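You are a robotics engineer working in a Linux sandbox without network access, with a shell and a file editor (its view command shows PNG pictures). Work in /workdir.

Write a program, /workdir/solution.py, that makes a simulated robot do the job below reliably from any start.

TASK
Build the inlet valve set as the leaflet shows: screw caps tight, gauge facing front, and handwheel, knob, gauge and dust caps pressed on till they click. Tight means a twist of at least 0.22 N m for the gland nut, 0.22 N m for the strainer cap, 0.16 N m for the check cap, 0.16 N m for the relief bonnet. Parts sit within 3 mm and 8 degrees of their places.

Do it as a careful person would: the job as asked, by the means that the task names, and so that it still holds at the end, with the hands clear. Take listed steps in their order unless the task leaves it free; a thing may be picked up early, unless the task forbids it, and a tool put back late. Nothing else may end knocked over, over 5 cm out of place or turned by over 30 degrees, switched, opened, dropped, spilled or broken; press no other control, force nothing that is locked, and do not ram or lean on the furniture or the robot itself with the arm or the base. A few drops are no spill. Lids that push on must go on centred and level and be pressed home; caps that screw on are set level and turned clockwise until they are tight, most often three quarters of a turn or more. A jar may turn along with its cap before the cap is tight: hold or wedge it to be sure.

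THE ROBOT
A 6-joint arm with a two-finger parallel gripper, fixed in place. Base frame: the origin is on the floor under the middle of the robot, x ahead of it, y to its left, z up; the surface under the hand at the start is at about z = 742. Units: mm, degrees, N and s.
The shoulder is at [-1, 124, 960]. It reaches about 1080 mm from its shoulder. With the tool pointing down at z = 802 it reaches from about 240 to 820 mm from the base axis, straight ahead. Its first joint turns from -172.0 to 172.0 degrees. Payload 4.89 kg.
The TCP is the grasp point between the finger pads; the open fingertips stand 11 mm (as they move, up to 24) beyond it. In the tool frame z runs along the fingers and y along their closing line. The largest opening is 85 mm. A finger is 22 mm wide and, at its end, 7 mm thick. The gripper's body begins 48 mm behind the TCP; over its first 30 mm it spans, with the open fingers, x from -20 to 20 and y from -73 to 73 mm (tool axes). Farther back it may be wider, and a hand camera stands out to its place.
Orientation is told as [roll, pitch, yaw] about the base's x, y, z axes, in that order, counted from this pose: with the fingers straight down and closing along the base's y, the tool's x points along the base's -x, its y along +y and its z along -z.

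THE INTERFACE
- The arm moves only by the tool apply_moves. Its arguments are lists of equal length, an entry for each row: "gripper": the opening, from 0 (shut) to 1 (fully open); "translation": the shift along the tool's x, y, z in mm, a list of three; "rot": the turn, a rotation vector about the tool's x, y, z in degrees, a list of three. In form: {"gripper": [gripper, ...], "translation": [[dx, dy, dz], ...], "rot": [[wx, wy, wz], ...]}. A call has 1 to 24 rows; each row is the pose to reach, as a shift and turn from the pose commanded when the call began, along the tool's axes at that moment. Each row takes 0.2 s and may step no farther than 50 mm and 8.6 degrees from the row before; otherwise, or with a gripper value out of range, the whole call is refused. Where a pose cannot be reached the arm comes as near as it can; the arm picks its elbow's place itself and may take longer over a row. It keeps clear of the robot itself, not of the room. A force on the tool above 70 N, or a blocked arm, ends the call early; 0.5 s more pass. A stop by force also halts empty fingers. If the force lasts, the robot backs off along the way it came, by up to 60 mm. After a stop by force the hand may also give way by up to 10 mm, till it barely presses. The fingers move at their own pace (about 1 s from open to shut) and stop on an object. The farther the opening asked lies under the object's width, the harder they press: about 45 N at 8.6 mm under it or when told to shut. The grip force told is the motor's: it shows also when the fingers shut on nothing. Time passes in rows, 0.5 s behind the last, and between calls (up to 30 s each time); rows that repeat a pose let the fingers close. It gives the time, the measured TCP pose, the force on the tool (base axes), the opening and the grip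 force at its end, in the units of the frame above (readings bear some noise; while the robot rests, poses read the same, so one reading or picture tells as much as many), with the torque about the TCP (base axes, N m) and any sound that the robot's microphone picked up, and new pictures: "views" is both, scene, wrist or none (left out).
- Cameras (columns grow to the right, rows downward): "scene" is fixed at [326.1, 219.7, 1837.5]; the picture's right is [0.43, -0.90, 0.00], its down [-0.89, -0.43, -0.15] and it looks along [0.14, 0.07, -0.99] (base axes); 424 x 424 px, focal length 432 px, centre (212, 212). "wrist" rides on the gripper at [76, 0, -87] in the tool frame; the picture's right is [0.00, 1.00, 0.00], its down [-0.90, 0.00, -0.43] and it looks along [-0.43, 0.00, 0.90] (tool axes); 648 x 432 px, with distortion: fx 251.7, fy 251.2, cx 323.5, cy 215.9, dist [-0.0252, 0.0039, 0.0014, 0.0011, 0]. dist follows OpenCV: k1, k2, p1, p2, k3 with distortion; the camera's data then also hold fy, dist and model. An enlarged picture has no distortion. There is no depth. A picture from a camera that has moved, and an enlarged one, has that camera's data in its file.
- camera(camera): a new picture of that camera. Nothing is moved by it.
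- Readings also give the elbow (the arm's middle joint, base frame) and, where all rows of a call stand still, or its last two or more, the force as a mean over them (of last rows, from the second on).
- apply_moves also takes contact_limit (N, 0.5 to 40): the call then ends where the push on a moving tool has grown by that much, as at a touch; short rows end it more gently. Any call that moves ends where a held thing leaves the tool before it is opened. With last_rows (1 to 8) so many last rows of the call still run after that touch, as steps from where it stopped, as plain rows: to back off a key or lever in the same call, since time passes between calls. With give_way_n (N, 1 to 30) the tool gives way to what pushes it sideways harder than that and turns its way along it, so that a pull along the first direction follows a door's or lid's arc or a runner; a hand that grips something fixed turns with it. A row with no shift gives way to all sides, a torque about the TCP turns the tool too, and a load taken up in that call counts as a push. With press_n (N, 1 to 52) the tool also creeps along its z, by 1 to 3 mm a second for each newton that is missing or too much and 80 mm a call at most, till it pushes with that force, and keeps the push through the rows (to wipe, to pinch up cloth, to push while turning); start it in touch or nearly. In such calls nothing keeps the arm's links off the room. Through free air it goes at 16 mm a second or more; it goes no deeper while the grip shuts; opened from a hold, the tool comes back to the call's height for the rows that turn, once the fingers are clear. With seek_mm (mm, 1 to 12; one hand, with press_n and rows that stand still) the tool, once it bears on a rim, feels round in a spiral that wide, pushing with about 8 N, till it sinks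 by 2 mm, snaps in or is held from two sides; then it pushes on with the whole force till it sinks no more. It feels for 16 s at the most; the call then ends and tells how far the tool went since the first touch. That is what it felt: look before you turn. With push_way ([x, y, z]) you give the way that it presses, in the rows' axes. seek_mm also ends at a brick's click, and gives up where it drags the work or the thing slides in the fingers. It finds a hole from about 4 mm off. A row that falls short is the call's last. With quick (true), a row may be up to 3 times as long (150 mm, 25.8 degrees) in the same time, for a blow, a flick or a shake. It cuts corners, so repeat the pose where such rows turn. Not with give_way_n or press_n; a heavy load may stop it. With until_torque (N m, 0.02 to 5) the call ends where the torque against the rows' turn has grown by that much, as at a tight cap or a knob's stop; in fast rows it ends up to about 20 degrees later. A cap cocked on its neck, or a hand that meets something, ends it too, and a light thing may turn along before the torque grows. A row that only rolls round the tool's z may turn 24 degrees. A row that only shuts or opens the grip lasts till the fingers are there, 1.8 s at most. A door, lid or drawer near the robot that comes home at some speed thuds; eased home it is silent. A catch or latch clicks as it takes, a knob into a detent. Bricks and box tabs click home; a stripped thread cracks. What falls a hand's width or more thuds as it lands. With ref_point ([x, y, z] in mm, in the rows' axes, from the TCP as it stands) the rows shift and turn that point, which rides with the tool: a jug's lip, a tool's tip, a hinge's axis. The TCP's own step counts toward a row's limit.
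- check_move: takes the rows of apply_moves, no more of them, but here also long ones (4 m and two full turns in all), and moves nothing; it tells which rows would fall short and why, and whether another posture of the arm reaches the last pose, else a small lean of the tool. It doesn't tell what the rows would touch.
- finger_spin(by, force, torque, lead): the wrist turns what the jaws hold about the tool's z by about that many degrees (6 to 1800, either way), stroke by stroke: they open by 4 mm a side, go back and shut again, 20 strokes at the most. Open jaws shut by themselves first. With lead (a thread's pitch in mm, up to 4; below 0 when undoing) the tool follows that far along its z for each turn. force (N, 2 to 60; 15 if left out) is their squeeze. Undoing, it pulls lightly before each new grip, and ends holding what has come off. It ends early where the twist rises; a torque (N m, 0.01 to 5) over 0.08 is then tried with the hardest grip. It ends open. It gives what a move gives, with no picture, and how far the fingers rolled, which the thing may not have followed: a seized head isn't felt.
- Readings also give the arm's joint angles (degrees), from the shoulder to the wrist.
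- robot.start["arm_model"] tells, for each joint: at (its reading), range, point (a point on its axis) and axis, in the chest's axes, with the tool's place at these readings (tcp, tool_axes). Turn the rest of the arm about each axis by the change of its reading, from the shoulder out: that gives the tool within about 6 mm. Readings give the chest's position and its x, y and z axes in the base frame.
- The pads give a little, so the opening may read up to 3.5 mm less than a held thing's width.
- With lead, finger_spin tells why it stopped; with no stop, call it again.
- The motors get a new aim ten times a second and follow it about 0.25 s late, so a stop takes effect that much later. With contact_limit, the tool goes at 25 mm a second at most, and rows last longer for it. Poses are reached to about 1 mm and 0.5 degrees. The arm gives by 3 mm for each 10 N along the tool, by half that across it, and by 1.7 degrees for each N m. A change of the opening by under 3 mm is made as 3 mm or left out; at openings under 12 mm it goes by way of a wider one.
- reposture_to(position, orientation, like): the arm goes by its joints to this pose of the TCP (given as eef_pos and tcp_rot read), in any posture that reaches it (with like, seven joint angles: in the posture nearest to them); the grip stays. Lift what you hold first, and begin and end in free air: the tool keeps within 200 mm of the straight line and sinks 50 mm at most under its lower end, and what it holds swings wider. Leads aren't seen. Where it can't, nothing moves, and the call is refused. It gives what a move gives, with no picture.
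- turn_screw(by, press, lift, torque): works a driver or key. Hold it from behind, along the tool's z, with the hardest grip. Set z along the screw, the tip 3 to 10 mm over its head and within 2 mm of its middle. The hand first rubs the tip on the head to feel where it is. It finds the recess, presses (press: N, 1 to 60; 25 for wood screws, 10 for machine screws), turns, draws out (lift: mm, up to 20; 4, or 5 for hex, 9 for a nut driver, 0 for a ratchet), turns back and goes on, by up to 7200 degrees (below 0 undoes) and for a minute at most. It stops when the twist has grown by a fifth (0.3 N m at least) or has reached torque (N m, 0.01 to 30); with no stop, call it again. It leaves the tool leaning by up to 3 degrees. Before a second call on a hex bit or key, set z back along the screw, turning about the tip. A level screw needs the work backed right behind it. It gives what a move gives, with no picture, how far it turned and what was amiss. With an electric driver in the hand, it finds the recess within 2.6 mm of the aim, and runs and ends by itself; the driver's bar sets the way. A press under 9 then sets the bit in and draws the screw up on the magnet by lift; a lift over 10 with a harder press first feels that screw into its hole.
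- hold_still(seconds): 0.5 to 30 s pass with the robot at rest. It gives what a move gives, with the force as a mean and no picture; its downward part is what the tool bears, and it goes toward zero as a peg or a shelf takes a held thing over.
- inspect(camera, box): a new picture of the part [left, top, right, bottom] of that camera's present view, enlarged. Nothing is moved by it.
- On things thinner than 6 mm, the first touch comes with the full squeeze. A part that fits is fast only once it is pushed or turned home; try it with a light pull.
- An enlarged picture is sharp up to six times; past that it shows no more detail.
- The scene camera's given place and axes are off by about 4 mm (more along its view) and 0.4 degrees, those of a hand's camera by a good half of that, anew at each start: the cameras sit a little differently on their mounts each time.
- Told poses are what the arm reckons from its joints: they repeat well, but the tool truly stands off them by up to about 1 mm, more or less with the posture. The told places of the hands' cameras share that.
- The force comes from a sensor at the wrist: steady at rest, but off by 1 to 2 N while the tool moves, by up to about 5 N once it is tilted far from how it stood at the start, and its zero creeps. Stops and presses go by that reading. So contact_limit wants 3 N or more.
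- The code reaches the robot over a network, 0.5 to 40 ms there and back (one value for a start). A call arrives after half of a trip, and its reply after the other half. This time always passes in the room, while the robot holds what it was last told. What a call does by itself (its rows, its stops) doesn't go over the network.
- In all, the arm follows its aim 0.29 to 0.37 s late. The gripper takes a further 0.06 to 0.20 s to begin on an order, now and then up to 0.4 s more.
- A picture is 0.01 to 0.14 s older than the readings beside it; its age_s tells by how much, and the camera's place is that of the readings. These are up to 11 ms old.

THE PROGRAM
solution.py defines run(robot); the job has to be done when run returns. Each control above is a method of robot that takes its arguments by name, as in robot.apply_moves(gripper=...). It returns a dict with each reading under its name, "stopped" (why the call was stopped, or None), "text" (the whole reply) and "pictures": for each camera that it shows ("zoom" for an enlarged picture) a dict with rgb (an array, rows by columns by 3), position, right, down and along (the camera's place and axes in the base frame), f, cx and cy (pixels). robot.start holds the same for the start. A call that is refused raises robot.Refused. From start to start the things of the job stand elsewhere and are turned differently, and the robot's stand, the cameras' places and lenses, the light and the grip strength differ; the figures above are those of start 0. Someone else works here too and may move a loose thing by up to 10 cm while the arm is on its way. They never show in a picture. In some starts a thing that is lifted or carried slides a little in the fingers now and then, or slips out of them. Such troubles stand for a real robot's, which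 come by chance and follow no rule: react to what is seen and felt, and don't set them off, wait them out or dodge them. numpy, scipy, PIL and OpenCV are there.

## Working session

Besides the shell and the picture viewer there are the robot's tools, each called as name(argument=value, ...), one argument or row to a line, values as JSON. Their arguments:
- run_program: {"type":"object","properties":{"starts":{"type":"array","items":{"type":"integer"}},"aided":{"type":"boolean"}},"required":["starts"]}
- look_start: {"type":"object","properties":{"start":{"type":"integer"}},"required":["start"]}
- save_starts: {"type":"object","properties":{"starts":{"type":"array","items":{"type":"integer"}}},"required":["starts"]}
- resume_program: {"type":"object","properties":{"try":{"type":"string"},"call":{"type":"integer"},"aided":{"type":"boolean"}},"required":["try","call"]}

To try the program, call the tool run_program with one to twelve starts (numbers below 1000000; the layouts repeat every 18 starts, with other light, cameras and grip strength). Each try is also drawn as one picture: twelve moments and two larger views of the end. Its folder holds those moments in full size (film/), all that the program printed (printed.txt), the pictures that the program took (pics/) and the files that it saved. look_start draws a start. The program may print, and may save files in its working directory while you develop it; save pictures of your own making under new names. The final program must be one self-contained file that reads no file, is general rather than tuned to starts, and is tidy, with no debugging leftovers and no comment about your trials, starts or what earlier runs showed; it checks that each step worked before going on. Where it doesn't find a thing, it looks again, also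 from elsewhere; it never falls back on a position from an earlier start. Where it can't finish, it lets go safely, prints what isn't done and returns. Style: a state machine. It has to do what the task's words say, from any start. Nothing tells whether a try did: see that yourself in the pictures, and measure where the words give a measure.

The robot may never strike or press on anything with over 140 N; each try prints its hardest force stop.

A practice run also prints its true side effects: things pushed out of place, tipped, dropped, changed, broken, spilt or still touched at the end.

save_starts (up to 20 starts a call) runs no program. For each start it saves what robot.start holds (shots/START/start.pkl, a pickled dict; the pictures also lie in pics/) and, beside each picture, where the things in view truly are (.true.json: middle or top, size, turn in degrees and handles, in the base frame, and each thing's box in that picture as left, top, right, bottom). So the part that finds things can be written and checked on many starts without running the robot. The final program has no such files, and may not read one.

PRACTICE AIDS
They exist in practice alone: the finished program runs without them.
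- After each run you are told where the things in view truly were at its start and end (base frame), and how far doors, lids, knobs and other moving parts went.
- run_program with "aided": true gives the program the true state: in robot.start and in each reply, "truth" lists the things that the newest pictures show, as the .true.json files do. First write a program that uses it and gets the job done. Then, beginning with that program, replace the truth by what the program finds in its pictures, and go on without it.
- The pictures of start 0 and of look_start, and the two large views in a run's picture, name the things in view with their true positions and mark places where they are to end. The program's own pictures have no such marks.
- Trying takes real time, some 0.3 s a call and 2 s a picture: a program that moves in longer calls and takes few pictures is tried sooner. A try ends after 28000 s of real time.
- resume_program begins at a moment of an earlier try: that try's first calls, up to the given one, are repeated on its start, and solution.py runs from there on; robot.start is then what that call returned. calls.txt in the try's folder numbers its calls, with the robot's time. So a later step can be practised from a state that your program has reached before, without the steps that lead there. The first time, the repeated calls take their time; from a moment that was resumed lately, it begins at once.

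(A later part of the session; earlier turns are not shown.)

```bash
cd /workdir; cat src/f_arm.py src/h_fitter.py; cat /tmp/t.py
```

```text
# --------------------------------------------------------------------------------- the robot


class Setback(Exception):
    """Something didn't go as planned; the job recovers and tries again."""


class Slip(Setback):
    """The robot has felt a thing leave its fingers."""


class Wrist:
    """How the arm and its wrist stand for a place of the TCP and a direction of the fingers."""

    SHOULDER = np.array([60.0, 0, 960])
    UPPER_ARM, FOREARM = 425, 392

    def __init__(self, place, direction):
        self.direction = direction
        centre = place - 242 * direction
        outward = (centre - self.SHOULDER) * [1, 1, 0]
        self.radius, self.outward = length(outward), unit(outward)
        side = turn((90 - np.degrees(np.arcsin(min(134 / self.radius, 1)))) * Z) @ self.outward
        self.inward = unit(np.cross(side, direction))
        self.housings = centre + np.array([0 * Z, 100 * self.inward, 100 * self.inward - 134 * side])
        self.stretch = length(self.housings[2] - self.SHOULDER)

    def cramped(self):
        """Whether the arm would fold up too tightly, or lean back toward the robot's mast."""
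        cosine = (self.UPPER_ARM ** 2 + self.stretch ** 2 - self.FOREARM ** 2) / (2 * self.UPPER_ARM * self.stretch)
        backward = np.degrees(np.arccos(min(cosine, 1))) - angle_between(self.housings[2] - self.SHOULDER, Z)
        return self.radius < 265 or self.stretch < 160 or backward > 14

    def spin(self, axes):
        """The last joint's angle for these axes of the tool."""
        return np.degrees(np.arctan2(-axes[:, 1] @ self.inward, axes[:, 0] @ self.inward))

    def axes(self, spin):
        return np.column_stack([self.inward, np.cross(self.direction, self.inward), self.direction]) @ turn(spin * Z)


def spin_of(tool):
    return Wrist(tool.p, tool.axis).spin(tool.R)


def reachable(tool):
    wrist = Wrist(tool.p, tool.axis)
    return wrist.stretch < 790 and abs(wrist.spin(tool.R)) < 168 and not wrist.cramped()


def uncramped(tool):
    """The tool pose, taken as far from the robot as the arm needs."""
    while (wrist := Wrist(tool.p, tool.axis)).cramped():
        tool = tool.shifted(4 * wrist.outward)
    return tool


def between(start, goal, shares):
    """Tool poses on the straight way between two, turning the way that the last joint allows."""
    first, last = spin_of(start), spin_of(goal)
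    lean = rotvec(swing(start.axis, goal.axis))
    places = [start.p + share * (goal.p - start.p) for share in shares]
    return [Pose(place, Wrist(place, turn(share * lean) @ start.axis).axes(first + share * (last - first)))
            for place, share in zip(places, shares)]


def waypoints(poses):
    """A chain of tool poses, filled in with small steps."""
    way = [poses[0]]
    for start, goal in zip(poses, poses[1:]):
        count = max(length(goal.p - start.p) / 15, abs(spin_of(goal) - spin_of(start)) / 8,
                    angle_between(start.axis, goal.axis) / 3)
        way += between(start, goal, np.linspace(0, 1, int(count) + 2)[1:])
    return way


def paced(poses, stride):
    """Rows along a chain of tool poses that start and end gently, and rise or sink at half the pace."""
    def effort(start, goal):
        turned = max(length(rotvec(goal.R @ start.R.T)), abs(spin_of(goal) - spin_of(start)))
        return max(length((goal.p - start.p) * [1, 1, 2]) / stride, turned / 7, 1e-6)

    way = waypoints(poses)
    marks = np.cumsum([0, *map(effort, way, way[1:])])
    speeds = np.convolve(np.ones(int(marks[-1]) + 1), np.ones(3))
    places = np.interp(np.cumsum(speeds)[:-1] / speeds.sum() * marks[-1], marks, np.arange(len(way)))
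    return [between(way[int(place)], way[int(place) + 1], [place % 1])[0] for place in places] + [way[-1]] * 2


class Arm:
    """Moves the tool to poses in the base frame and keeps the newest readings."""

    WIDEST = 85.0
    GIVE = 0.45  # mm for each N of a downward push

    def __init__(self, robot):
        self.robot = robot
        self.clicked = False
        self.read(robot.start)
        self.aim = self.pose
        self.opening = min(self.gap, self.WIDEST)

    def read(self, reply):
        self.pose = tool_pose(reply)
        self.gap = reply["finger_gap"]
        self.force = np.array(reply["ft_force"])
        self.clicked |= any(sound in str(reply.get("heard")) for sound in ("snap", "click"))
        return reply

    def rest(self, seconds):
        self.read(self.robot.hold_still(seconds=seconds))

    def follow(self, poses, **options):
        """Runs rows of poses; tells why they were stopped, if they were."""
        for first in range(0, len(poses), 24):
            batch = poses[first:first + 24]
            steps, unloaded = [self.aim.inverse() @ pose for pose in batch], self.force
            reply = self.robot.apply_moves(gripper=[float(self.opening / self.WIDEST)] * len(steps),
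                                           translation=[step.p.tolist() for step in steps],
                                           rot=[rotvec(step.R).tolist() for step in steps], **options)
            stopped = self.read(reply)["stopped"]
            self.aim = self.pose if stopped else batch[-1]
            if "press_n" in options:
                self.aim = self.pose.shifted(self.GIVE * (unloaded - self.force) * Z)
            if stopped and "left the tool" in stopped:
                raise Slip("the part slipped out of the fingers")
            if stopped:
                return stopped
            if length(self.pose.p - self.aim.p) > 8 + 0.7 * length(self.force):
                self.aim = self.pose
                raise Setback("a pose is out of reach")
        return None

    def move(self, *goals, stride=40):
        """Goes through the goals in free air and comes to rest."""
        stopped = self.follow(paced([self.aim, *goals], stride))
        if stopped:
            raise Setback(f"a move was {stopped}")
        # Rows are relative, so the aim as reckoned here has to be kept from drifting off the true one.
        self.aim = between(self.aim, self.pose, [0.5])[0]

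    def settle(self, *goals):
        """Goes through goals near by, and takes out what the joints' friction leaves it short sideways."""
        self.move(*goals, stride=15)
        for _ in range(3):
            error = (goals[-1].p - self.pose.p) * [1, 1, 0]
            if length(error) > 0.65:
                self.follow([self.aim.shifted(error)] * 2)

    def feel(self, rise, limit=4.0, stride=2.5):
        """Goes straight up or down until the force has changed by the limit; tells whether it has."""
        start = self.aim
        heights = np.linspace(0, rise, int(abs(rise) / stride) + 2)[1:]
        for leg in np.array_split(heights, len(heights) // 22 + 1):
            rows = [start.shifted(height * Z) for height in [*leg, leg[-1], leg[-1]]]
            if stopped := self.follow(rows, contact_limit=limit):
                if "row's line" in stopped:
                    self.aim = start.shifted((self.pose.p - start.p) * Z)
                return True
        return False

    def grip(self, opening):
        self.opening = float(np.clip(opening, 0, self.WIDEST))
        self.follow([self.aim] * 3)

    def seek(self, force):
        """Feels round for the way in while pushing down."""
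        self.follow([self.aim] * 6, press_n=force, seek_mm=4, push_way=(-Z @ self.aim.R).tolist())

    def stroke(self, shift, force):
        """Moves slowly sideways while pushing down."""
        rows = [self.aim.shifted(share * shift) for share in np.linspace(-0.1, 1.1, 24).clip(0, 1)]
        self.follow(rows, press_n=force, push_way=(-Z @ self.aim.R).tolist())

    def screw(self, angle, torque):
        """Turns what is between the jaws stroke by stroke; tells whether the twist has reached the torque."""
        reply = self.read(self.robot.finger_spin(by=angle, force=25, torque=torque, lead=float(np.sign(angle)) * 1.7))
        self.aim, self.opening = self.pose, min(self.gap, self.WIDEST)
        return "rose to the torque" in str(reply["stopped"])


class Eye:
    """The wrist camera."""

    def __init__(self, arm):
        self.arm = arm
        self.mount = np.zeros(6)
        self.wide = View(arm.robot.start["pictures"]["wrist"])
        self.on_tool = arm.pose.inverse() @ self.wide.told

    def view(self, picture):
        return View(picture, self.mount, self.arm.pose, self.arm.gap)

    def glance(self):
        return self.view(self.arm.robot.camera(camera="wrist")["pictures"]["wrist"])

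    def enlarged(self, box):
        return self.arm.robot.inspect(camera="wrist", box=[int(side) for side in box])["pictures"]["zoom"]

    def panorama(self):
        """All that shows ahead of the fingers, pieced together from enlarged pictures."""
        tiles = [self.enlarged((left, top, left + 232, top + 155)) for top in (0, 140) for left in (0, 208, 416)]
        whole = dict(tiles[0], cx=tiles[0]["cx"] - 12, cy=tiles[0]["cy"] - 22)
        total = np.zeros((780, 1750, 4), np.float32)
        for tile in tiles:
            weight = np.outer(*(np.bartlett(count) ** 3 for count in tile["rgb"].shape[:2]))[..., None]
            scale = whole["f"] / tile["f"]
            shift = [whole[centre] - 0.5 - scale * (tile[centre] - 0.5) for centre in ("cx", "cy")]
            total += cv2.warpAffine(np.float32(np.dstack([tile["rgb"] * weight, weight])),
                                    np.column_stack([scale * np.eye(2), shift]), total.shape[1::-1])
        return self.view(dict(whole, rgb=np.uint8(total[..., :3] / np.maximum(total[..., 3:], 1e-20) + 0.5)))

    def zoom(self, points):
        """An enlarged view that holds the points."""
        pixels = self.wide.project(points, self.arm.pose @ self.on_tool.nudged(self.mount))
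        low, high = np.clip([pixels.min(0), pixels.max(0)], 0, self.wide.size)
        half = np.maximum((high - low) / 2, 34)
        centre = np.clip((low + high) / 2, half, self.wide.size - half)
        return self.view(self.enlarged(np.round([*(centre - half), *(centre + half)])))

    def close_up(self, shape, pose, margin):
        return self.zoom((pose(shape.skin[::3])[:, None] + margin * np.vstack([np.eye(3), -np.eye(3)])).reshape(-1, 3))


# ------------------------------------------------------------------------ moves and looks


class Fitter:
    """What is known of the bench, and the moves and looks that the job's states share."""

    LANE = 50.0  # parts are carried along this line in front of the body, and not over its open ports
    HEADROOM = 22.0  # the room under a carried part, which may slide down in the fingers

    def __init__(self, robot):
        self.robot = robot
        self.arm = Arm(robot)
        self.eye = Eye(self.arm)
        self.parts = leaflet()
        self.board = self.body = self.terrain = self.cast = None
        self.load = self.held = None  # the part in the fingers, and its pose in the tool's axes
        self.trusted = False  # whether the present hold is worth another try after a setback

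    def place_body(self, body):
        self.body, self.board = body, body @ BODY_ON_BOARD.inverse()
        self.terrain = self.terrain_without()

    def place_part(self, part, pose):
        part.pose = pose
        self.terrain = self.terrain_without()

    def terrain_without(self, *absent):
        """The bench with the body and the fitted parts in full detail, and a plain hull round each loose part."""
        hulls = list(self.body(BODY.hulls))
        for part in self.parts:
            if part.pose and part not in absent:
                hulls += map(part.pose, part.shape.hulls if part.done else [part.shape.skin])
        return Terrain(self.board, hulls)

    def seat(self, part):
        return self.body @ Pose(SITES[part.site] + part.seat * Z)

    def stack(self, part):
        """The shapes and poses of a part's port and of what has been fitted there before it."""
        port = (PORT if part.site in PORTS else NIPPLE, self.body @ Pose(SITES[part.site]))
        earlier = self.parts[:self.parts.index(part)]
        return [port] + [(other.shape, other.pose) for other in earlier if other.site == part.site]

    def attitude(self, yaw):
        """The tool's axes with the fingers down; at yaw 0 the camera is on the robot's side."""
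        return self.board.R @ turn((90 + yaw) * Z) @ DOWN

    def outline(self, tool):
        """Points all over the wrist, the hand and its load, or else over all that its fingers can sweep."""
        if self.load:
            return np.vstack([arm_skin(tool, self.arm.gap), (tool @ self.held)(self.load.shape.bulk)])
        return arm_skin(tool, *np.linspace(0, max(self.arm.gap, self.arm.opening), 4))

    def over(self, tool, room, margin=4):
        """The tool pose, raised till there is that much room under the hand and its load."""
        return tool.shifted(max(self.terrain.lift(self.outline(tool), margin) + room, 0) * Z)

    def travel(self, *goals):
        """Goes straight up, over everything on the way through the goals, and straight down to the last one."""
        start, end = self.arm.aim, goals[-1]
        way = [tool.shifted(max(20 - self.terrain.from_wall(self.outline(tool)), 0) * self.board.R[:, 0])
               for tool in map(uncramped, waypoints([start, *goals]))]
        way = [start, *way, end]
        needed = np.array([self.over(tool, self.HEADROOM if self.load else 14, 20).p[2] for tool in way])
        if not self.load:
            needed = np.maximum(needed, self.board.p[2] + 115)
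        heights = np.minimum(np.maximum.accumulate(needed), np.maximum.accumulate(needed[::-1])[::-1])
        way = [Pose([*tool.p[:2], height], tool.R) for tool, height in zip(way, heights)]
        self.arm.move(*way, end, stride=28 if self.load else 42)
        self.check_grip()

    def carry_to_body(self, goal):
        start, end = self.board.local([self.arm.aim(self.held.p), goal(self.held.p)])
        if length((end - start)[:2]) < 50:
            return self.travel(goal)
        back = self.board.R[:, 1]
        return self.travel(self.arm.aim.shifted(min(self.LANE - start[1], 0) * back),
                           goal.shifted((self.LANE - end[1]) * back - end[2] * Z), goal)

    def holding(self):
        return self.load is not None and self.arm.gap > self.arm.opening + 2

    def check_grip(self):
        if self.load and not self.holding():
            raise Setback("the fingers are empty")

    def take(self, part, hold, tool):
        """From over a part, with open fingers: goes down to the tool pose and grips."""
        arm = self.arm
        if arm.feel(tool.p[2] - arm.pose.p[2], limit=5, stride=4):
            if arm.pose.p[2] > tool.p[2] + 2.5:
                raise Setback("the fingers met something on their way down")
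            arm.move(arm.pose.shifted(1.5 * Z))
        arm.grip(hold.width - 9)
        if not hold.width - 4.5 < arm.gap < hold.width + 3:
            arm.grip(max(arm.gap, hold.width) + 8)
            raise Setback("the fingers didn't close on the part as expected")
        self.load, self.trusted = part, True
        self.held = hold.tool.inverse().shifted(arm.pose.local(tool.p) * [1, 0, 1])
        self.place_part(part, None)

    def take_again(self, part):
        """Grips a part where it has been put in."""
        hold = hold_from_above(part)
        tool = Pose(part.pose.p + hold.tool.p, self.attitude(0))
        self.arm.opening = hold.width + 12
        self.travel(self.over(tool, 8))
        self.take(part, hold, tool)

    def open_fingers(self):
        """Lets go of the load where it is."""
        part, pose = self.load, self.arm.pose @ self.held
        self.load = None
        self.place_part(part, pose)
        self.arm.grip(self.arm.gap + 12)

    def withdraw(self):
        """Takes the empty hand straight up. Leaving a thing that both fingers touched may feel like a slip."""
        goal = self.over(self.arm.aim.shifted(5 * Z), 14)
        try:
            self.arm.move(goal, stride=25)
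        except Slip:
            self.arm.move(goal, stride=25)

    def look_round(self, point, height, box, variant):
        """Enlarged views of a box of points, from two places at a height from which the point shows."""
        yaws = np.roll([0, 70, -70, 130, -130], -(variant % 3))
        tools = [Pose([*point[:2], height], self.attitude(yaw)) @ Pose([-10, side, 0])
                 for yaw in yaws for side in (50, -50, 0, 100, -100, 140, -140)]
        tools = [self.over(tool, 20) for tool in tools if self.terrain.from_wall(self.outline(tool)) > 10]
        terrain = self.terrain_without(*(part for part in self.parts if not part.done))
        tools = sorted(filter(reachable, tools),
                       key=lambda tool: terrain.hides(point + 8 * RING, tool(self.eye.on_tool.p)).mean() > 0.3)
        pair = next(((first, second) for first, second in itertools.combinations(tools, 2)
                     if length(first(self.eye.on_tool.p) - second(self.eye.on_tool.p)) > 80), None)
        if pair is None:
            raise Setback("there is no place to look from")
        views = []
        for tool in sorted(pair, key=lambda tool: length(tool.p - self.arm.pose.p)):
            self.travel(tool)
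            views.append(self.eye.zoom(box))
        return views

    def measure_load(self):
        """Looks how the load sits in the fingers: as last seen, slid down, or swung between the pads."""
        shape, tool = self.load.shape, self.arm.pose
        taken, axes = tool @ self.held, swing(tool.axis, -Z) @ tool.R
        views = [self.eye.close_up(shape, taken.shifted(-4 * Z), 12)]
        pads = tool((fingertip(self.arm.gap) - 6) * Z)

        def rated(guess, slack, doubt):
            pose, share = fit(shape, views, guess, slack, (slack[2] + 0.4, 0.8, 0.4, 0.2), axes)
            return share - doubt, pose

        furthest = min(taken(shape.skin)[:, 2].max() - pads[2] + 6, 25)
        found = [rated(taken, [0.7, 0.5, 0.4, 0.3, 0.3, 0], 0)]
        found += [rated(taken.shifted(-drop * Z), [0.5, 0.5, 1, 0.3, 0.3, 0], 0.06 + 0.003 * drop)
                  for drop in np.arange(-2, furthest, 2)]
        slid = best_first(found)[0][1]
        found.append(rated(slid, [2, 0.5, 2, 0.5, 4, 0], 0.15))
        found += [rated(slid.turned(turn(side * axes @ tilt), pads), [2, 1, 2, 1.5, 4, 0], 0.22)
                  for tilt in (4 * X, 7 * Y, 14 * Y) for side in (-1, 1)]
        share, pose = best_first(found)[0]
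        if share < (0.15 if shape.patterned else 0.26):
            self.trusted = False
            raise Setback("the part doesn't sit in the fingers as it was taken")
        self.held = tool.inverse() @ pose

    def measure_stack(self, part, views, covers=()):
        """Refines the stack (see there) from views of it: the body has some play, and the arm isn't exact."""
        (port, pose), *fitted = self.stack(part)
        seen, _ = fit(port, views, pose, [1, 1, 0, 0, 0, 0], (1.2, 0.7, 0.4, 0.2), covers=[*fitted, *covers])
        return [(shape, place.shifted(seen.p - pose.p)) for shape, place in [(port, pose), *fitted]]

    def measure_target(self):
        """Looks where the load has to go in: the middle of its port, or of the part that guides it."""
        part = self.load
        covers = [(part.shape, self.arm.pose @ self.held)]
        points = np.vstack([pose(shape.skin) for shape, pose in self.stack(part)])
        views = [self.eye.zoom(np.vstack([points + 4 * side for side in RING[::5]]))]
        stack = self.measure_stack(part, views, covers)
        target = stack[0][1]
        for guide in self.parts:
            for shape, pose in stack if guide.name == part.onto else ():
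                if shape is guide.shape:
                    others = [entry for entry in stack if entry[0] is not shape]
                    target, _ = fit(shape, views, pose, [0.4, 0.4, 0, 0, 0, 0], (0.6, 0.3, 0.2), covers=covers + others)
        return np.array([*target.p[:2], self.seat(part).p[2]])

    def lower(self, level, allowance):
        """Feels down till the TCP is within the allowance of a level, working round what is in the way."""
        arm, unloaded = self.arm, self.arm.force
        for attempt in range(6):
            if attempt in (2, 4):
                arm.seek(12)
            else:
                arm.feel(min(level - arm.aim.p[2] - 1.5, -1), limit=8 if attempt else 5, stride=2)
            self.check_grip()
            if arm.pose.p[2] < level + allowance:
                return
            sideways = (arm.force - unloaded) * [1, 1, 0]
            if length(sideways) > 2:
                arm.follow([arm.aim.shifted(unit(sideways) * min(0.3 + 0.1 * length(sideways), 1))] * 2)
        raise Setback("the part doesn't go in")

    def push(self, force, depth):
        """Pushes down in short steps till something clicks, the force is reached or the depth is used up."""
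        arm = self.arm
        lowest = arm.pose.p[2] - depth
        for _ in range(30):
            if arm.clicked or arm.force[2] > force or arm.pose.p[2] < lowest:
                break
            if arm.follow([arm.aim.shifted(-step * Z) for step in (1, 2, 2)]):
                break


from dev.lib import *
for run in('039_start2107','039_start2110'):
    j=list(moments(Run(run),'MAKE_ROOM','gauge seal'))[0]; t=time.time(); q=Planner(j.terrain_without(j.part)).dragging(j.part)
    print(run,j.n,q and (j.board.local(q[0].p),lean(q[0]),q[0].R[:,1]@j.board.R,q[1]@j.board.R),'%.1fs'%(time.time()-t))
for j in [m for m in moments(Run('039_start2101'),'VERIFY','filter seal')][:4]:
    part=j.part; V=j.get(); t=time.time(); seat=j.seat(part); T=j.terrain_without(part); stack=j.measure_stack(part,V,[(part.shape,seat)])
    F=Finder(V,T,j.cast,stack); q=F.on_site(part,seat,max(T.lift(seat(part.shape.bulk)),0))
    print(j.n,q and (seat.local(q.p),q.axis@j.board.R,round(F.presence(part,q),2)),'%.1fs'%(time.time()-t))
    if q: j.place_part(part,q); p=j.plan(part); print('  plan',p and (lean(p[1]),j.board.local(p[3].p)))
```

```bash
cd /workdir; ls runs | tail -20; ./build resume=039_start2110:MAKE_ROOM:"gauge seal"; cat dev/lib.py | head -80
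```

```text
031_start1826
031_start1827
031_start1828
031_start1829
032_start2000
032_start2003
032_start2006
032_start2009
032_start2012
033_start1809
033_start1828
034_start1828
035_start1828
036_start1828
037_start1828
038_start1828
039_start2101
039_start2104
039_start2107
039_start2110
call 432
import glob,pickle,sys,time,json
sys.path.insert(0,'/workdir')
from dev.mosaic import mosaic
PIXEL_SHIFT=0.5
exec(compile(''.join(open(f).read() for f in sorted(glob.glob('/workdir/src/*.py'))),'all.py','exec'))
np.set_printoptions(precision=2,suppress=True,linewidth=200)
def draw(view,items,im=None,up=1):
    if im is None: im=cv2.resize(view.rgb,None,fx=up,fy=up,interpolation=cv2.INTER_CUBIC)
    for shape,pose in items:
        pts,_=shape.edges(pose.local(view.pose.p),max(.3,5/up/view.scale(pose.p))); pts=pose(pts); pts=pts[view.sees(pts)]
        for u,v in (view.project(pts)+.5)*up-.5: cv2.circle(im,(int(u*16),int(v*16)),10,(255,0,255),-1,cv2.LINE_AA,4)
    return im
def load(run):
    o,yaw,T,out=pickle.load(open(f'/workdir/runs/{run}/data.pkl','rb'))
    return Pose(o,turn(yaw*Z)),T,[(n,View(p,tool=tool_pose(r),gap=r['finger_gap'])) for n,p,t,r in out]
def energy(items,rs,zs,cover=None):
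    E=np.zeros((len(zs),len(rs))); N=E+1e-6
    a=np.linspace(0,2*np.pi,72,endpoint=False); ring=np.column_stack([np.cos(a),np.sin(a),0*a]); tg=np.column_stack([-np.sin(a),np.cos(a),0*a])
    for v,pose in items:
        t=v.tones(0.9)
        for i,z in enumerate(zs):
            P=rs[:,None,None]*ring+z*Z
            uv=v.project(pose(P)); al=unit(v.project(pose(P+.1*tg))-uv); n=al[...,::-1]*[1,-1]
            g=length((sample(t,uv+.7*n)-sample(t,uv-.7*n))*[1,1.6,1.3]); h=length((sample(t,uv+.7*al)-sample(t,uv-.7*al))*[1,1.6,1.3])
            g=np.maximum(g-2*h,0); ok=v.sees(pose(P))
            E[i]+=(ok*g/(g+.12)).sum(1); N[i]+=ok.sum(1)
    return E/N
def show_energy(E,rs,zs,prof=None,S=30):
    from scipy import ndimage as nd
    pk=(E==nd.maximum_filter(E,(15,5)))&(E>0.35*E.max())
    print(' '.join('(%.2f,%.1f):%.2f'%(rs[j],zs[i],E[i,j]) for i,j in zip(*np.nonzero(pk))))
    im=cv2.resize(E[::-1]/E.max(),(int((rs[-1]-rs[0])*S),int((zs[-1]-zs[0])*S)))
    im=cv2.applyColorMap(np.uint8(255*im),cv2.COLORMAP_INFERNO)
    if prof is not None: cv2.polylines(im,[np.int32([[(r-rs[0])*S,(zs[-1]-z)*S] for r,z in prof])],False,(0,255,0))
    return im
def truth(i):
    T=json.load(open(f'/workdir/shots/{i%18}/pics/000_scene.true.json'))['things']
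    s=[np.array(t['centre']) for t in T if t['name']=='fibre seal']
    o=(s[0]+s[1])/2; o[2]-=11.5
    return Pose(o,turn(heading(s[1]-s[0])*Z)),T
class Run:
    def __init__(s,name):
        s.d=f'/workdir/runs/{name}'; s.log,s.notes=pickle.load(open(s.d+'/log.pkl','rb')); s.by={l[0]:l for l in s.log}
    def view(s,n,mount=np.zeros(6)):
        kind=s.by[n][1]; fs=sorted(glob.glob(f'{s.d}/pics/*_%s.json'%('zoom' if kind=='inspect' else 'wrist')),key=lambda x:int(x.split('/')[-1].split('_')[0]))[kind!='inspect':]
        f=fs[[l[0] for l in s.log if l[1]==kind and l[2]['camera']=='wrist'].index(n)]; p=json.load(open(f)); p['rgb']=cv2.imread(f[:-4]+'png')[...,::-1].copy()
        r=s.by[n][3]; return View(p,np.array(mount),tool_pose(r),r['finger_gap'])
STARTS=(18,20,22,26,29,30,31,32,33,34)
KIND={'seat bush':'bush','strainer basket':'basket','check poppet':'poppet','relief piston':'piston','tap spindle':'spindle','check spring':'cspring','relief spring':'rspring','spring collar':'collar','gland nut':'nut','strainer cap':'scap','check cap':'ccap','relief bonnet':'bonnet','tap handwheel':'wheel','test knob':'knob','pressure gauge':'gauge','dust cap':'dust','fibre seal':'seal'}
def thaw(d):
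    v=View.__new__(View); v.__dict__.update(d); v.rgb=cv2.imdecode(d['rgb'],1); v.blurred={}; v.heed=np.float32(1)
    for k in('told','pose','tool'): setattr(v,k,Pose(*d[k]))
    return v
def data(i,kind):
    notes=pickle.load(open(f'/workdir/runs/011_start{i}/log.pkl','rb'))[1]
    return [(d and thaw(d),e) for k,d,e in notes if k==kind]

def setup(i):
    S=data(i,'survey'); B=Pose(*S[0][1]); V=[v for v,e in S]; body=B@BODY_ON_BOARD
    pts=B(grid((-370,-60,0),(370,80,0),10).reshape(-1,3))
    cast=np.median(np.vstack([sample(v.tones(.8),v.project(pts)[None])[0][v.sees(pts)] for v in V]),0)[1:]-USUAL_WOOD
    for v in V:
        v.rgb=v.rgb[22:,12:1765]; v.centre=v.centre-[12,22]; v.size=np.array(v.rgb.shape[1::-1]); v.blurred={}
    return B,V,Terrain(B,body(BODY.hulls)),cast
TRUE={'filter seal':'fibre seal','gauge seal':'fibre seal','handwheel':'tap handwheel','blue dust cap':'dust cap','red dust cap':'dust cap'}
def melt(x):
    if isinstance(x,tuple) and x and x[0]=='Pose': return Pose(*x[1:])
    if isinstance(x,tuple) and x and x[0]=='arr': return np.array(x[1])
    if isinstance(x,list): return [melt(y) for y in x]
    return x
class Fake: pass
def moments(R,state=None,part=None):
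    """(job-like, zoom views in that state) for each entry into a state"""
    S=[n for n in R.notes if n[0]=='state']
    for a,b in zip(S,S[1:]+[(0,10**9)]):
        if state not in (None,a[2]) or part not in (None,a[3]): continue
        j=Job.__new__(Job); j.parts=leaflet(); s=a[4]
        for p,d in zip(j.parts,s['parts']):
            for k,v in d.items(): setattr(p,k,melt(v))
        for k,v in s['job'].items(): setattr(j,k,next(p for p in j.parts if p.name==v[1]) if isinstance(v,tuple) and v and v[0]=='Part' else melt(v))
```

resume_program(
  try="039_start2110",
  call=432,
)

```text
start 2110: the program ran to its end; ended at 1948 s after 512 calls; force stops 0; side effects: none; picture: runs/040_start2110/film.png
truly, at the start (base frame, mm): seat bush middle [361.0, 509.0, 765.0], turned -96.0 degrees; tap spindle middle [485.0, 516.0, 783.0], turned -36.0 degrees; strainer basket middle [550.0, 552.0, 774.0], turned 68.0 degrees; fibre seal middle [531.0, 390.0, 768.0], turned -53.0 degrees; fibre seal middle [651.0, 229.0, 768.0], turned -53.0 degrees; check poppet middle [530.0, 329.0, 774.0], turned -87.0 degrees; check spring middle [509.0, 473.0, 771.0], turned -169.0 degrees; relief piston middle [740.0, -45.0, 771.0], turned -166.0 degrees; relief spring middle [744.0, 198.0, 773.0], turned 161.0 degrees; spring collar middle [834.0, 235.0, 770.0], turned -53.0 degrees; gland nut middle [431.0, 371.0, 765.0], turned 18.0 degrees; tap handwheel middle [505.0, 676.0, 764.0], turned -53.0 degrees; strainer cap middle [547.0, 619.0, 775.0], turned -53.0 degrees; check cap middle [603.0, 289.0, 776.0], turned -134.0 degrees; relief bonnet middle [880.0, 61.0, 771.0], turned -53.0 degrees; test knob middle [798.0, 33.0, 765.0], turned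 -53.0 degrees
truly, at the end (base frame, mm): fibre seal middle [794.0, 297.0, 825.0], turned -104.0 degrees; gland nut middle [637.0, 508.0, 823.0], turned 2.0 degrees; tap handwheel middle [638.0, 508.0, 864.0], turned -53.0 degrees; strainer cap middle [677.0, 455.0, 827.0], turned -55.0 degrees; check cap middle [716.0, 402.0, 828.0], turned -133.0 degrees; relief bonnet middle [755.0, 349.0, 841.0], turned 50.0 degrees; test knob middle [755.0, 349.0, 872.0], turned -53.0 degrees; pressure gauge middle [795.0, 296.0, 853.0], turned -53.0 degrees; dust cap middle [620.0, 454.0, 808.0], turned -38.0 degrees; dust cap middle [738.0, 295.0, 808.0], turned -54.0 degrees; valve body middle [706.0, 395.0, 790.0], turned -53.0 degrees; valve kit board middle [667.0, 366.0, 760.0], turned -53.0 degrees; valve set leaflet middle [939.0, 511.0, 878.0], turned -48.0 degrees
gauge seal: it lies in a nook
gauge seal, PICK: the fingers didn't close on the part as expected
check spring, INSERT: the part slipped out of the fingers
The valve set is built.
```

```bash
cd /workdir; ./build final; cat runs/040_start2110/printed.txt | head -30; grep -n "" runs/040_start2110/calls.txt | sed -n 1,40p | cut -c1-220
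```

```text
gauge seal: it lies in a nook
gauge seal, PICK: the fingers didn't close on the part as expected
check spring, INSERT: the part slipped out of the fingers
The valve set is built.
1:1 0.0 s camera
2:2 0.1 s camera
3:3 4.2 s apply_moves
4:4 4.2 s inspect
5:5 6.6 s apply_moves
6:6 6.6 s inspect
7:7 10.5 s apply_moves
8:8 10.5 s inspect
9:9 14.4 s apply_moves
10:10 14.5 s inspect
11:11 18.4 s apply_moves
12:12 18.4 s inspect
13:13 22.3 s apply_moves
14:14 22.3 s inspect
15:15 38.6 s apply_moves
16:16 43.1 s apply_moves
17:17 44.4 s apply_moves
18:18 45.4 s hold_still
19:19 47.1 s apply_moves
20:20 51.4 s apply_moves
21:21 51.4 s inspect
22:22 51.4 s inspect
23:23 51.4 s inspect
24:24 51.5 s inspect
25:25 51.5 s inspect
26:26 51.5 s inspect
27:27 54.5 s apply_moves
28:28 54.5 s inspect
29:29 54.5 s inspect
30:30 54.5 s inspect
31:31 54.6 s inspect
32:32 54.6 s inspect
33:33 54.6 s inspect
34:34 57.6 s apply_moves
35:35 57.6 s inspect
36:36 57.7 s inspect
37:37 57.7 s inspect
38:38 57.7 s inspect
39:39 57.7 s inspect
40:40 57.8 s inspect
```

View /workdir/runs/040_start2110/film.png

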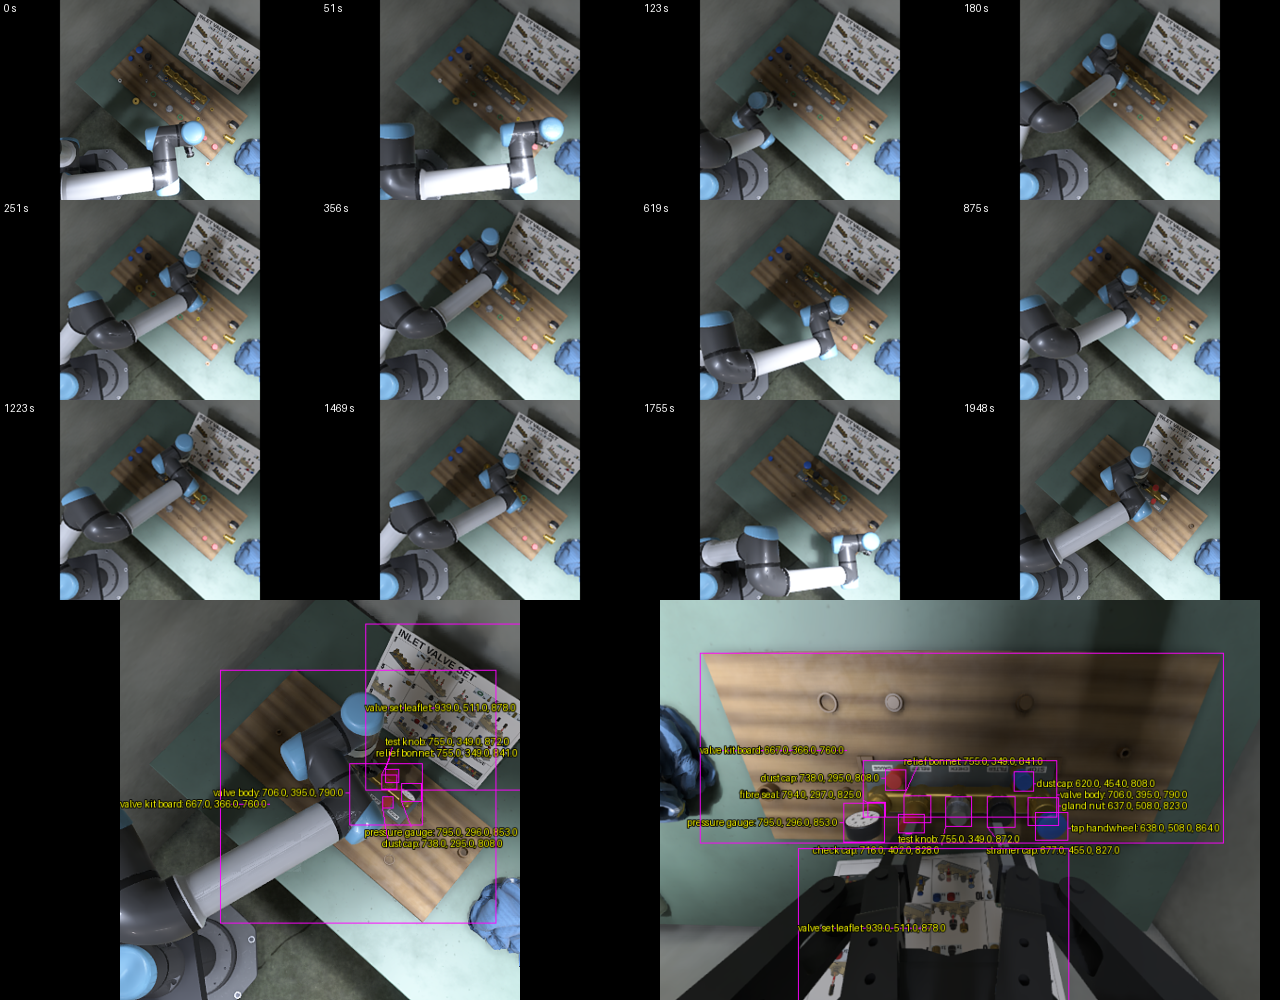

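```bash
cd /workdir; cat src/c_parts.py; sed -n 80,140p dev/lib.py
```

```text
# ------------------------------------------------------------------- the kit and the leaflet

PORTS = {name: np.array([66.0 * k, 0, 0]) for k, name in enumerate(("stop", "filter", "check", "relief", "gauge"), -2)}
NIPPLES = {"inlet": np.array([-99.0, -46, 0]), "drain": np.array([99.0, -46, 0])}
SITES = {**PORTS, **NIPPLES}
PORT_TOP = 66.0
PORT = lathe((20.6, 49), (20.1, 50.3), (15.5, 50.3), (16.2, 52.3), (16.2, 64.3), (14.7, 66), (12.2, 66),
             (10.9, 64.5), (10.9, 46))
NIPPLE = lathe((14.3, 34), (14.1, 42.5), (10.3, 42.5), (10.4, 54.5), (8.9, 56), (6.7, 56), (6.7, 42.5))
BODY = Shape(*(Solid((PORT if name in PORTS else NIPPLE).solids[0].profile, Pose(at)) for name, at in SITES.items()))


def tube(inner, outer, height, chamfer, **looks):
    return lathe((inner + chamfer, 0), (outer - chamfer, 0), (outer, chamfer), (outer, height - chamfer),
                 (outer - chamfer, height), (inner + chamfer, height), (inner, height - chamfer), (inner, chamfer),
                 **looks)


def plunger(height):
    return lathe((0, 0), (9.2, 0), (10.35, 2), (10.35, 10), (4, 10), (4, height - 2), (2.8, height), (0, height))


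def screw_cap(*crown):
    return lathe((17, 0), (19.7, 0), *crown)


SHAPES = dict(
    bush=tube(4.9, 10.3, 16, 1.1),
    basket=lathe((0, 0), (9.3, 0), (10.35, 1.1), (10.35, 32.9), (9.3, 34), (8.2, 34), (8.2, 2), (0, 2)),
    poppet=plunger(34), piston=plunger(52),
    spindle=lathe((0, 0), (2.8, 0), (4.2, 2), (4.2, 8), (9.2, 8), (10.2, 9.2), (10.2, 20), (4.9, 20), (4.9, 43.8),
                  (3.4, 44.2), (3.4, 50.6), (2.6, 52), (0, 52)),
    seal=lathe((11, 0), (15.8, 0), (15.8, 4.7), (11, 4.7)),
    cspring=lathe((4.5, 0), (6.7, 0), (6.7, 27.5), (4.5, 27.5), patterned=True),
    rspring=tube(4.3, 8.1, 32.8, 1.3, patterned=True),
    collar=tube(4.85, 10, 8.1, 0.7),
    nut=screw_cap((19.9, 27.2), (18.9, 28.4), (5.6, 28.4), (5.4, 26), (17, 24)),
    scap=screw_cap((19.7, 22.2), (15.2, 22.4), (15.2, 33.8), (14, 36.7), (0, 36.7),
                   (0, 34), (12, 34), (12, 19), (17, 19)),
    ccap=screw_cap((19.8, 18.2), (13.1, 18.3), (13, 37.1), (12, 38.7), (0, 38.7),
                   (0, 35), (10, 35), (10, 14), (17, 14)),
    bonnet=screw_cap((19.7, 18.5), (15, 18.7), (15, 53.2), (14, 54.5), (4.7, 54.5), (4.7, 61.9), (3.2, 63.5),
                     (0, 63.5), (0, 50), (11, 50), (11, 14), (17, 14)),
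    wheel=lathe((4, 0), (20.6, 0), (21.1, 9), (20.7, 10.1), (0, 14), (0, 9), (4, 9)),
    knob=lathe((4, 0), (16.6, 0), (17, 9.8), (14.5, 15.7), (0, 16), (0, 9), (4, 9)),
    gauge=Shape(Solid([(0, 0), (9, 0), (10.3, 1.5), (10.3, 16), (15.2, 16), (15.2, 21), (14.2, 23), (6, 23),
                       (6, 32), (0, 32)]),
                Solid([(0, -11.2), (23.2, -11.2), (25, -9.5), (25, 9.7), (22.2, 11), (0, 11)],
                      Pose([0, 0, 56], turn(90 * X)))),
    dust=lathe((11, 0), (13.2, 0), (13.2, 17), (12.2, 18), (0, 18), (0, 15), (11, 15)),
)

# Hues as redness and yellowness (see View.tones), from how they show in glare to how they show in shade.
WOOD, TABLE, PLATE = ((0.16, 0.26), (0.25, 0.55)), ((-0.14, -0.02), (-0.07, 0.09)), ((-0.04, -0.03), (-0.02, 0.01))
GREY, BRASS = ((0.01, -0.02), (0.06, 0.14)), ((0.09, 0.4), (0.33, 1.45))
ORANGE, YELLOW = ((0.27, 0.42), (0.7, 1.6)), ((0.07, 0.55), (0.25, 2.0))
GREEN, BLUE, RED = ((-0.26, 0.05), (-0.9, 0.2)), ((-0.2, -0.36), (-0.67, -1.3)), ((0.25, 0.13), (1.4, 0.8))
USUAL_WOOD = np.array([0.2, 0.35])
# The range of a grey part's log brightness against the wood.
WHITE, STEEL, BLACK, ANY_SHADE = (0.4, 9), (-0.15, 0.9), (-9, 0), (-9, 9)


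@dataclass(eq=False)
class Part:
    """A part of the kit, with its place in the leaflet and what is known of it so far."""

    name: str
    shape: Shape
    hues: tuple
    site: str
    seat: float  # height of its foot over the board once it is fitted
    tip: float  # height of the fingertips over its foot when it is taken from above
    onto: str = None  # the part that it has to be centred on, if that isn't the body
    torque: float = 0.0  # the twist at which it is tight, if it screws on
    clicks: bool = False
    snug: bool = False  # whether it hugs the part that it goes onto, and has to be slid down
    reversible: bool = False
    shade: tuple = ANY_SHADE
    stands: bool = True  # whether it can safely be stood on the bench
    pose: Pose = None
    fastened: bool = False
    done: bool = False
    setbacks: int = 0
    misses: list = field(default_factory=list)  # where a close look didn't bear out a sighting
    fumbles: list = field(default_factory=list)  # the tool poses at which picking it has failed

    @property
    def allowance(self):
        """How far over its seat it may stand when it has been put in, but not yet fastened."""
        return 15.0 if self.snug else 8.0 if self.torque else 3.5 if self.clicks else 2.5


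def leaflet():
    """The parts in the order in which the leaflet fits them."""
    S = SHAPES
    return [
        Part("seat bush", S["bush"], (GREY,), "stop", 48, 10, reversible=True, shade=WHITE),
        Part("strainer basket", S["basket"], (GREY,), "filter", 48, 22, shade=STEEL),
        Part("check poppet", S["poppet"], (GREY,), "check", 48, 21, shade=WHITE),
        Part("relief piston", S["piston"], (ORANGE,), "relief", 48, 32),
        Part("tap spindle", S["spindle"], (BRASS,), "stop", 56, 28, stands=False),
        Part("filter seal", S["seal"], (GREEN,), "filter", 66, 1, "strainer basket", snug=True, reversible=True),
        Part("gauge seal", S["seal"], (GREEN,), "gauge", 66, 1, reversible=True),
        Part("check spring", S["cspring"], (GREY,), "check", 58, 13, "check poppet", reversible=True, shade=STEEL),
        Part("relief spring", S["rspring"], (YELLOW,), "relief", 58, 16, "relief piston", reversible=True),
        Part("spring collar", S["collar"], (BRASS,), "relief", 91, 1.5, "relief piston", reversible=True),
        Part("gland nut", S["nut"], (BRASS,), "stop", 51.3, 11, torque=0.22),
        Part("strainer cap", S["scap"], (GREY,), "filter", 51.3, 24, torque=0.22, shade=BLACK),
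        Part("check cap", S["ccap"], (GREY,), "check", 51.3, 21, torque=0.16, shade=STEEL),
        Part("relief bonnet", S["bonnet"], (BRASS,), "relief", 51.3, 30, torque=0.16),
        Part("handwheel", S["wheel"], (BLUE,), "stop", 99.6, 1.5, "gland nut", clicks=True),
        Part("test knob", S["knob"], (RED,), "relief", 106.5, 2, "relief bonnet", clicks=True),
        Part("pressure gauge", S["gauge"], (GREY, BRASS), "gauge", 55.2, 48, clicks=True),
        Part("blue dust cap", S["dust"], (BLUE,), "inlet", 42.7, 5, clicks=True),
        Part("red dust cap", S["dust"], (RED,), "drain", 42.7, 5, clicks=True),
    ]


        for k,v in s['job'].items(): setattr(j,k,next(p for p in j.parts if p.name==v[1]) if isinstance(v,tuple) and v and v[0]=='Part' else melt(v))
        j.mount=np.array(s['mount']); j.n=a[1]; j.n1=b[1]; j.state=a[2]
        j.ns=[l[0] for l in R.log if a[1]<l[0]<=b[1] and l[1]=='inspect']
        j.get=lambda j=j:[R.view(n,j.mount) for n in j.ns]
        yield j
```

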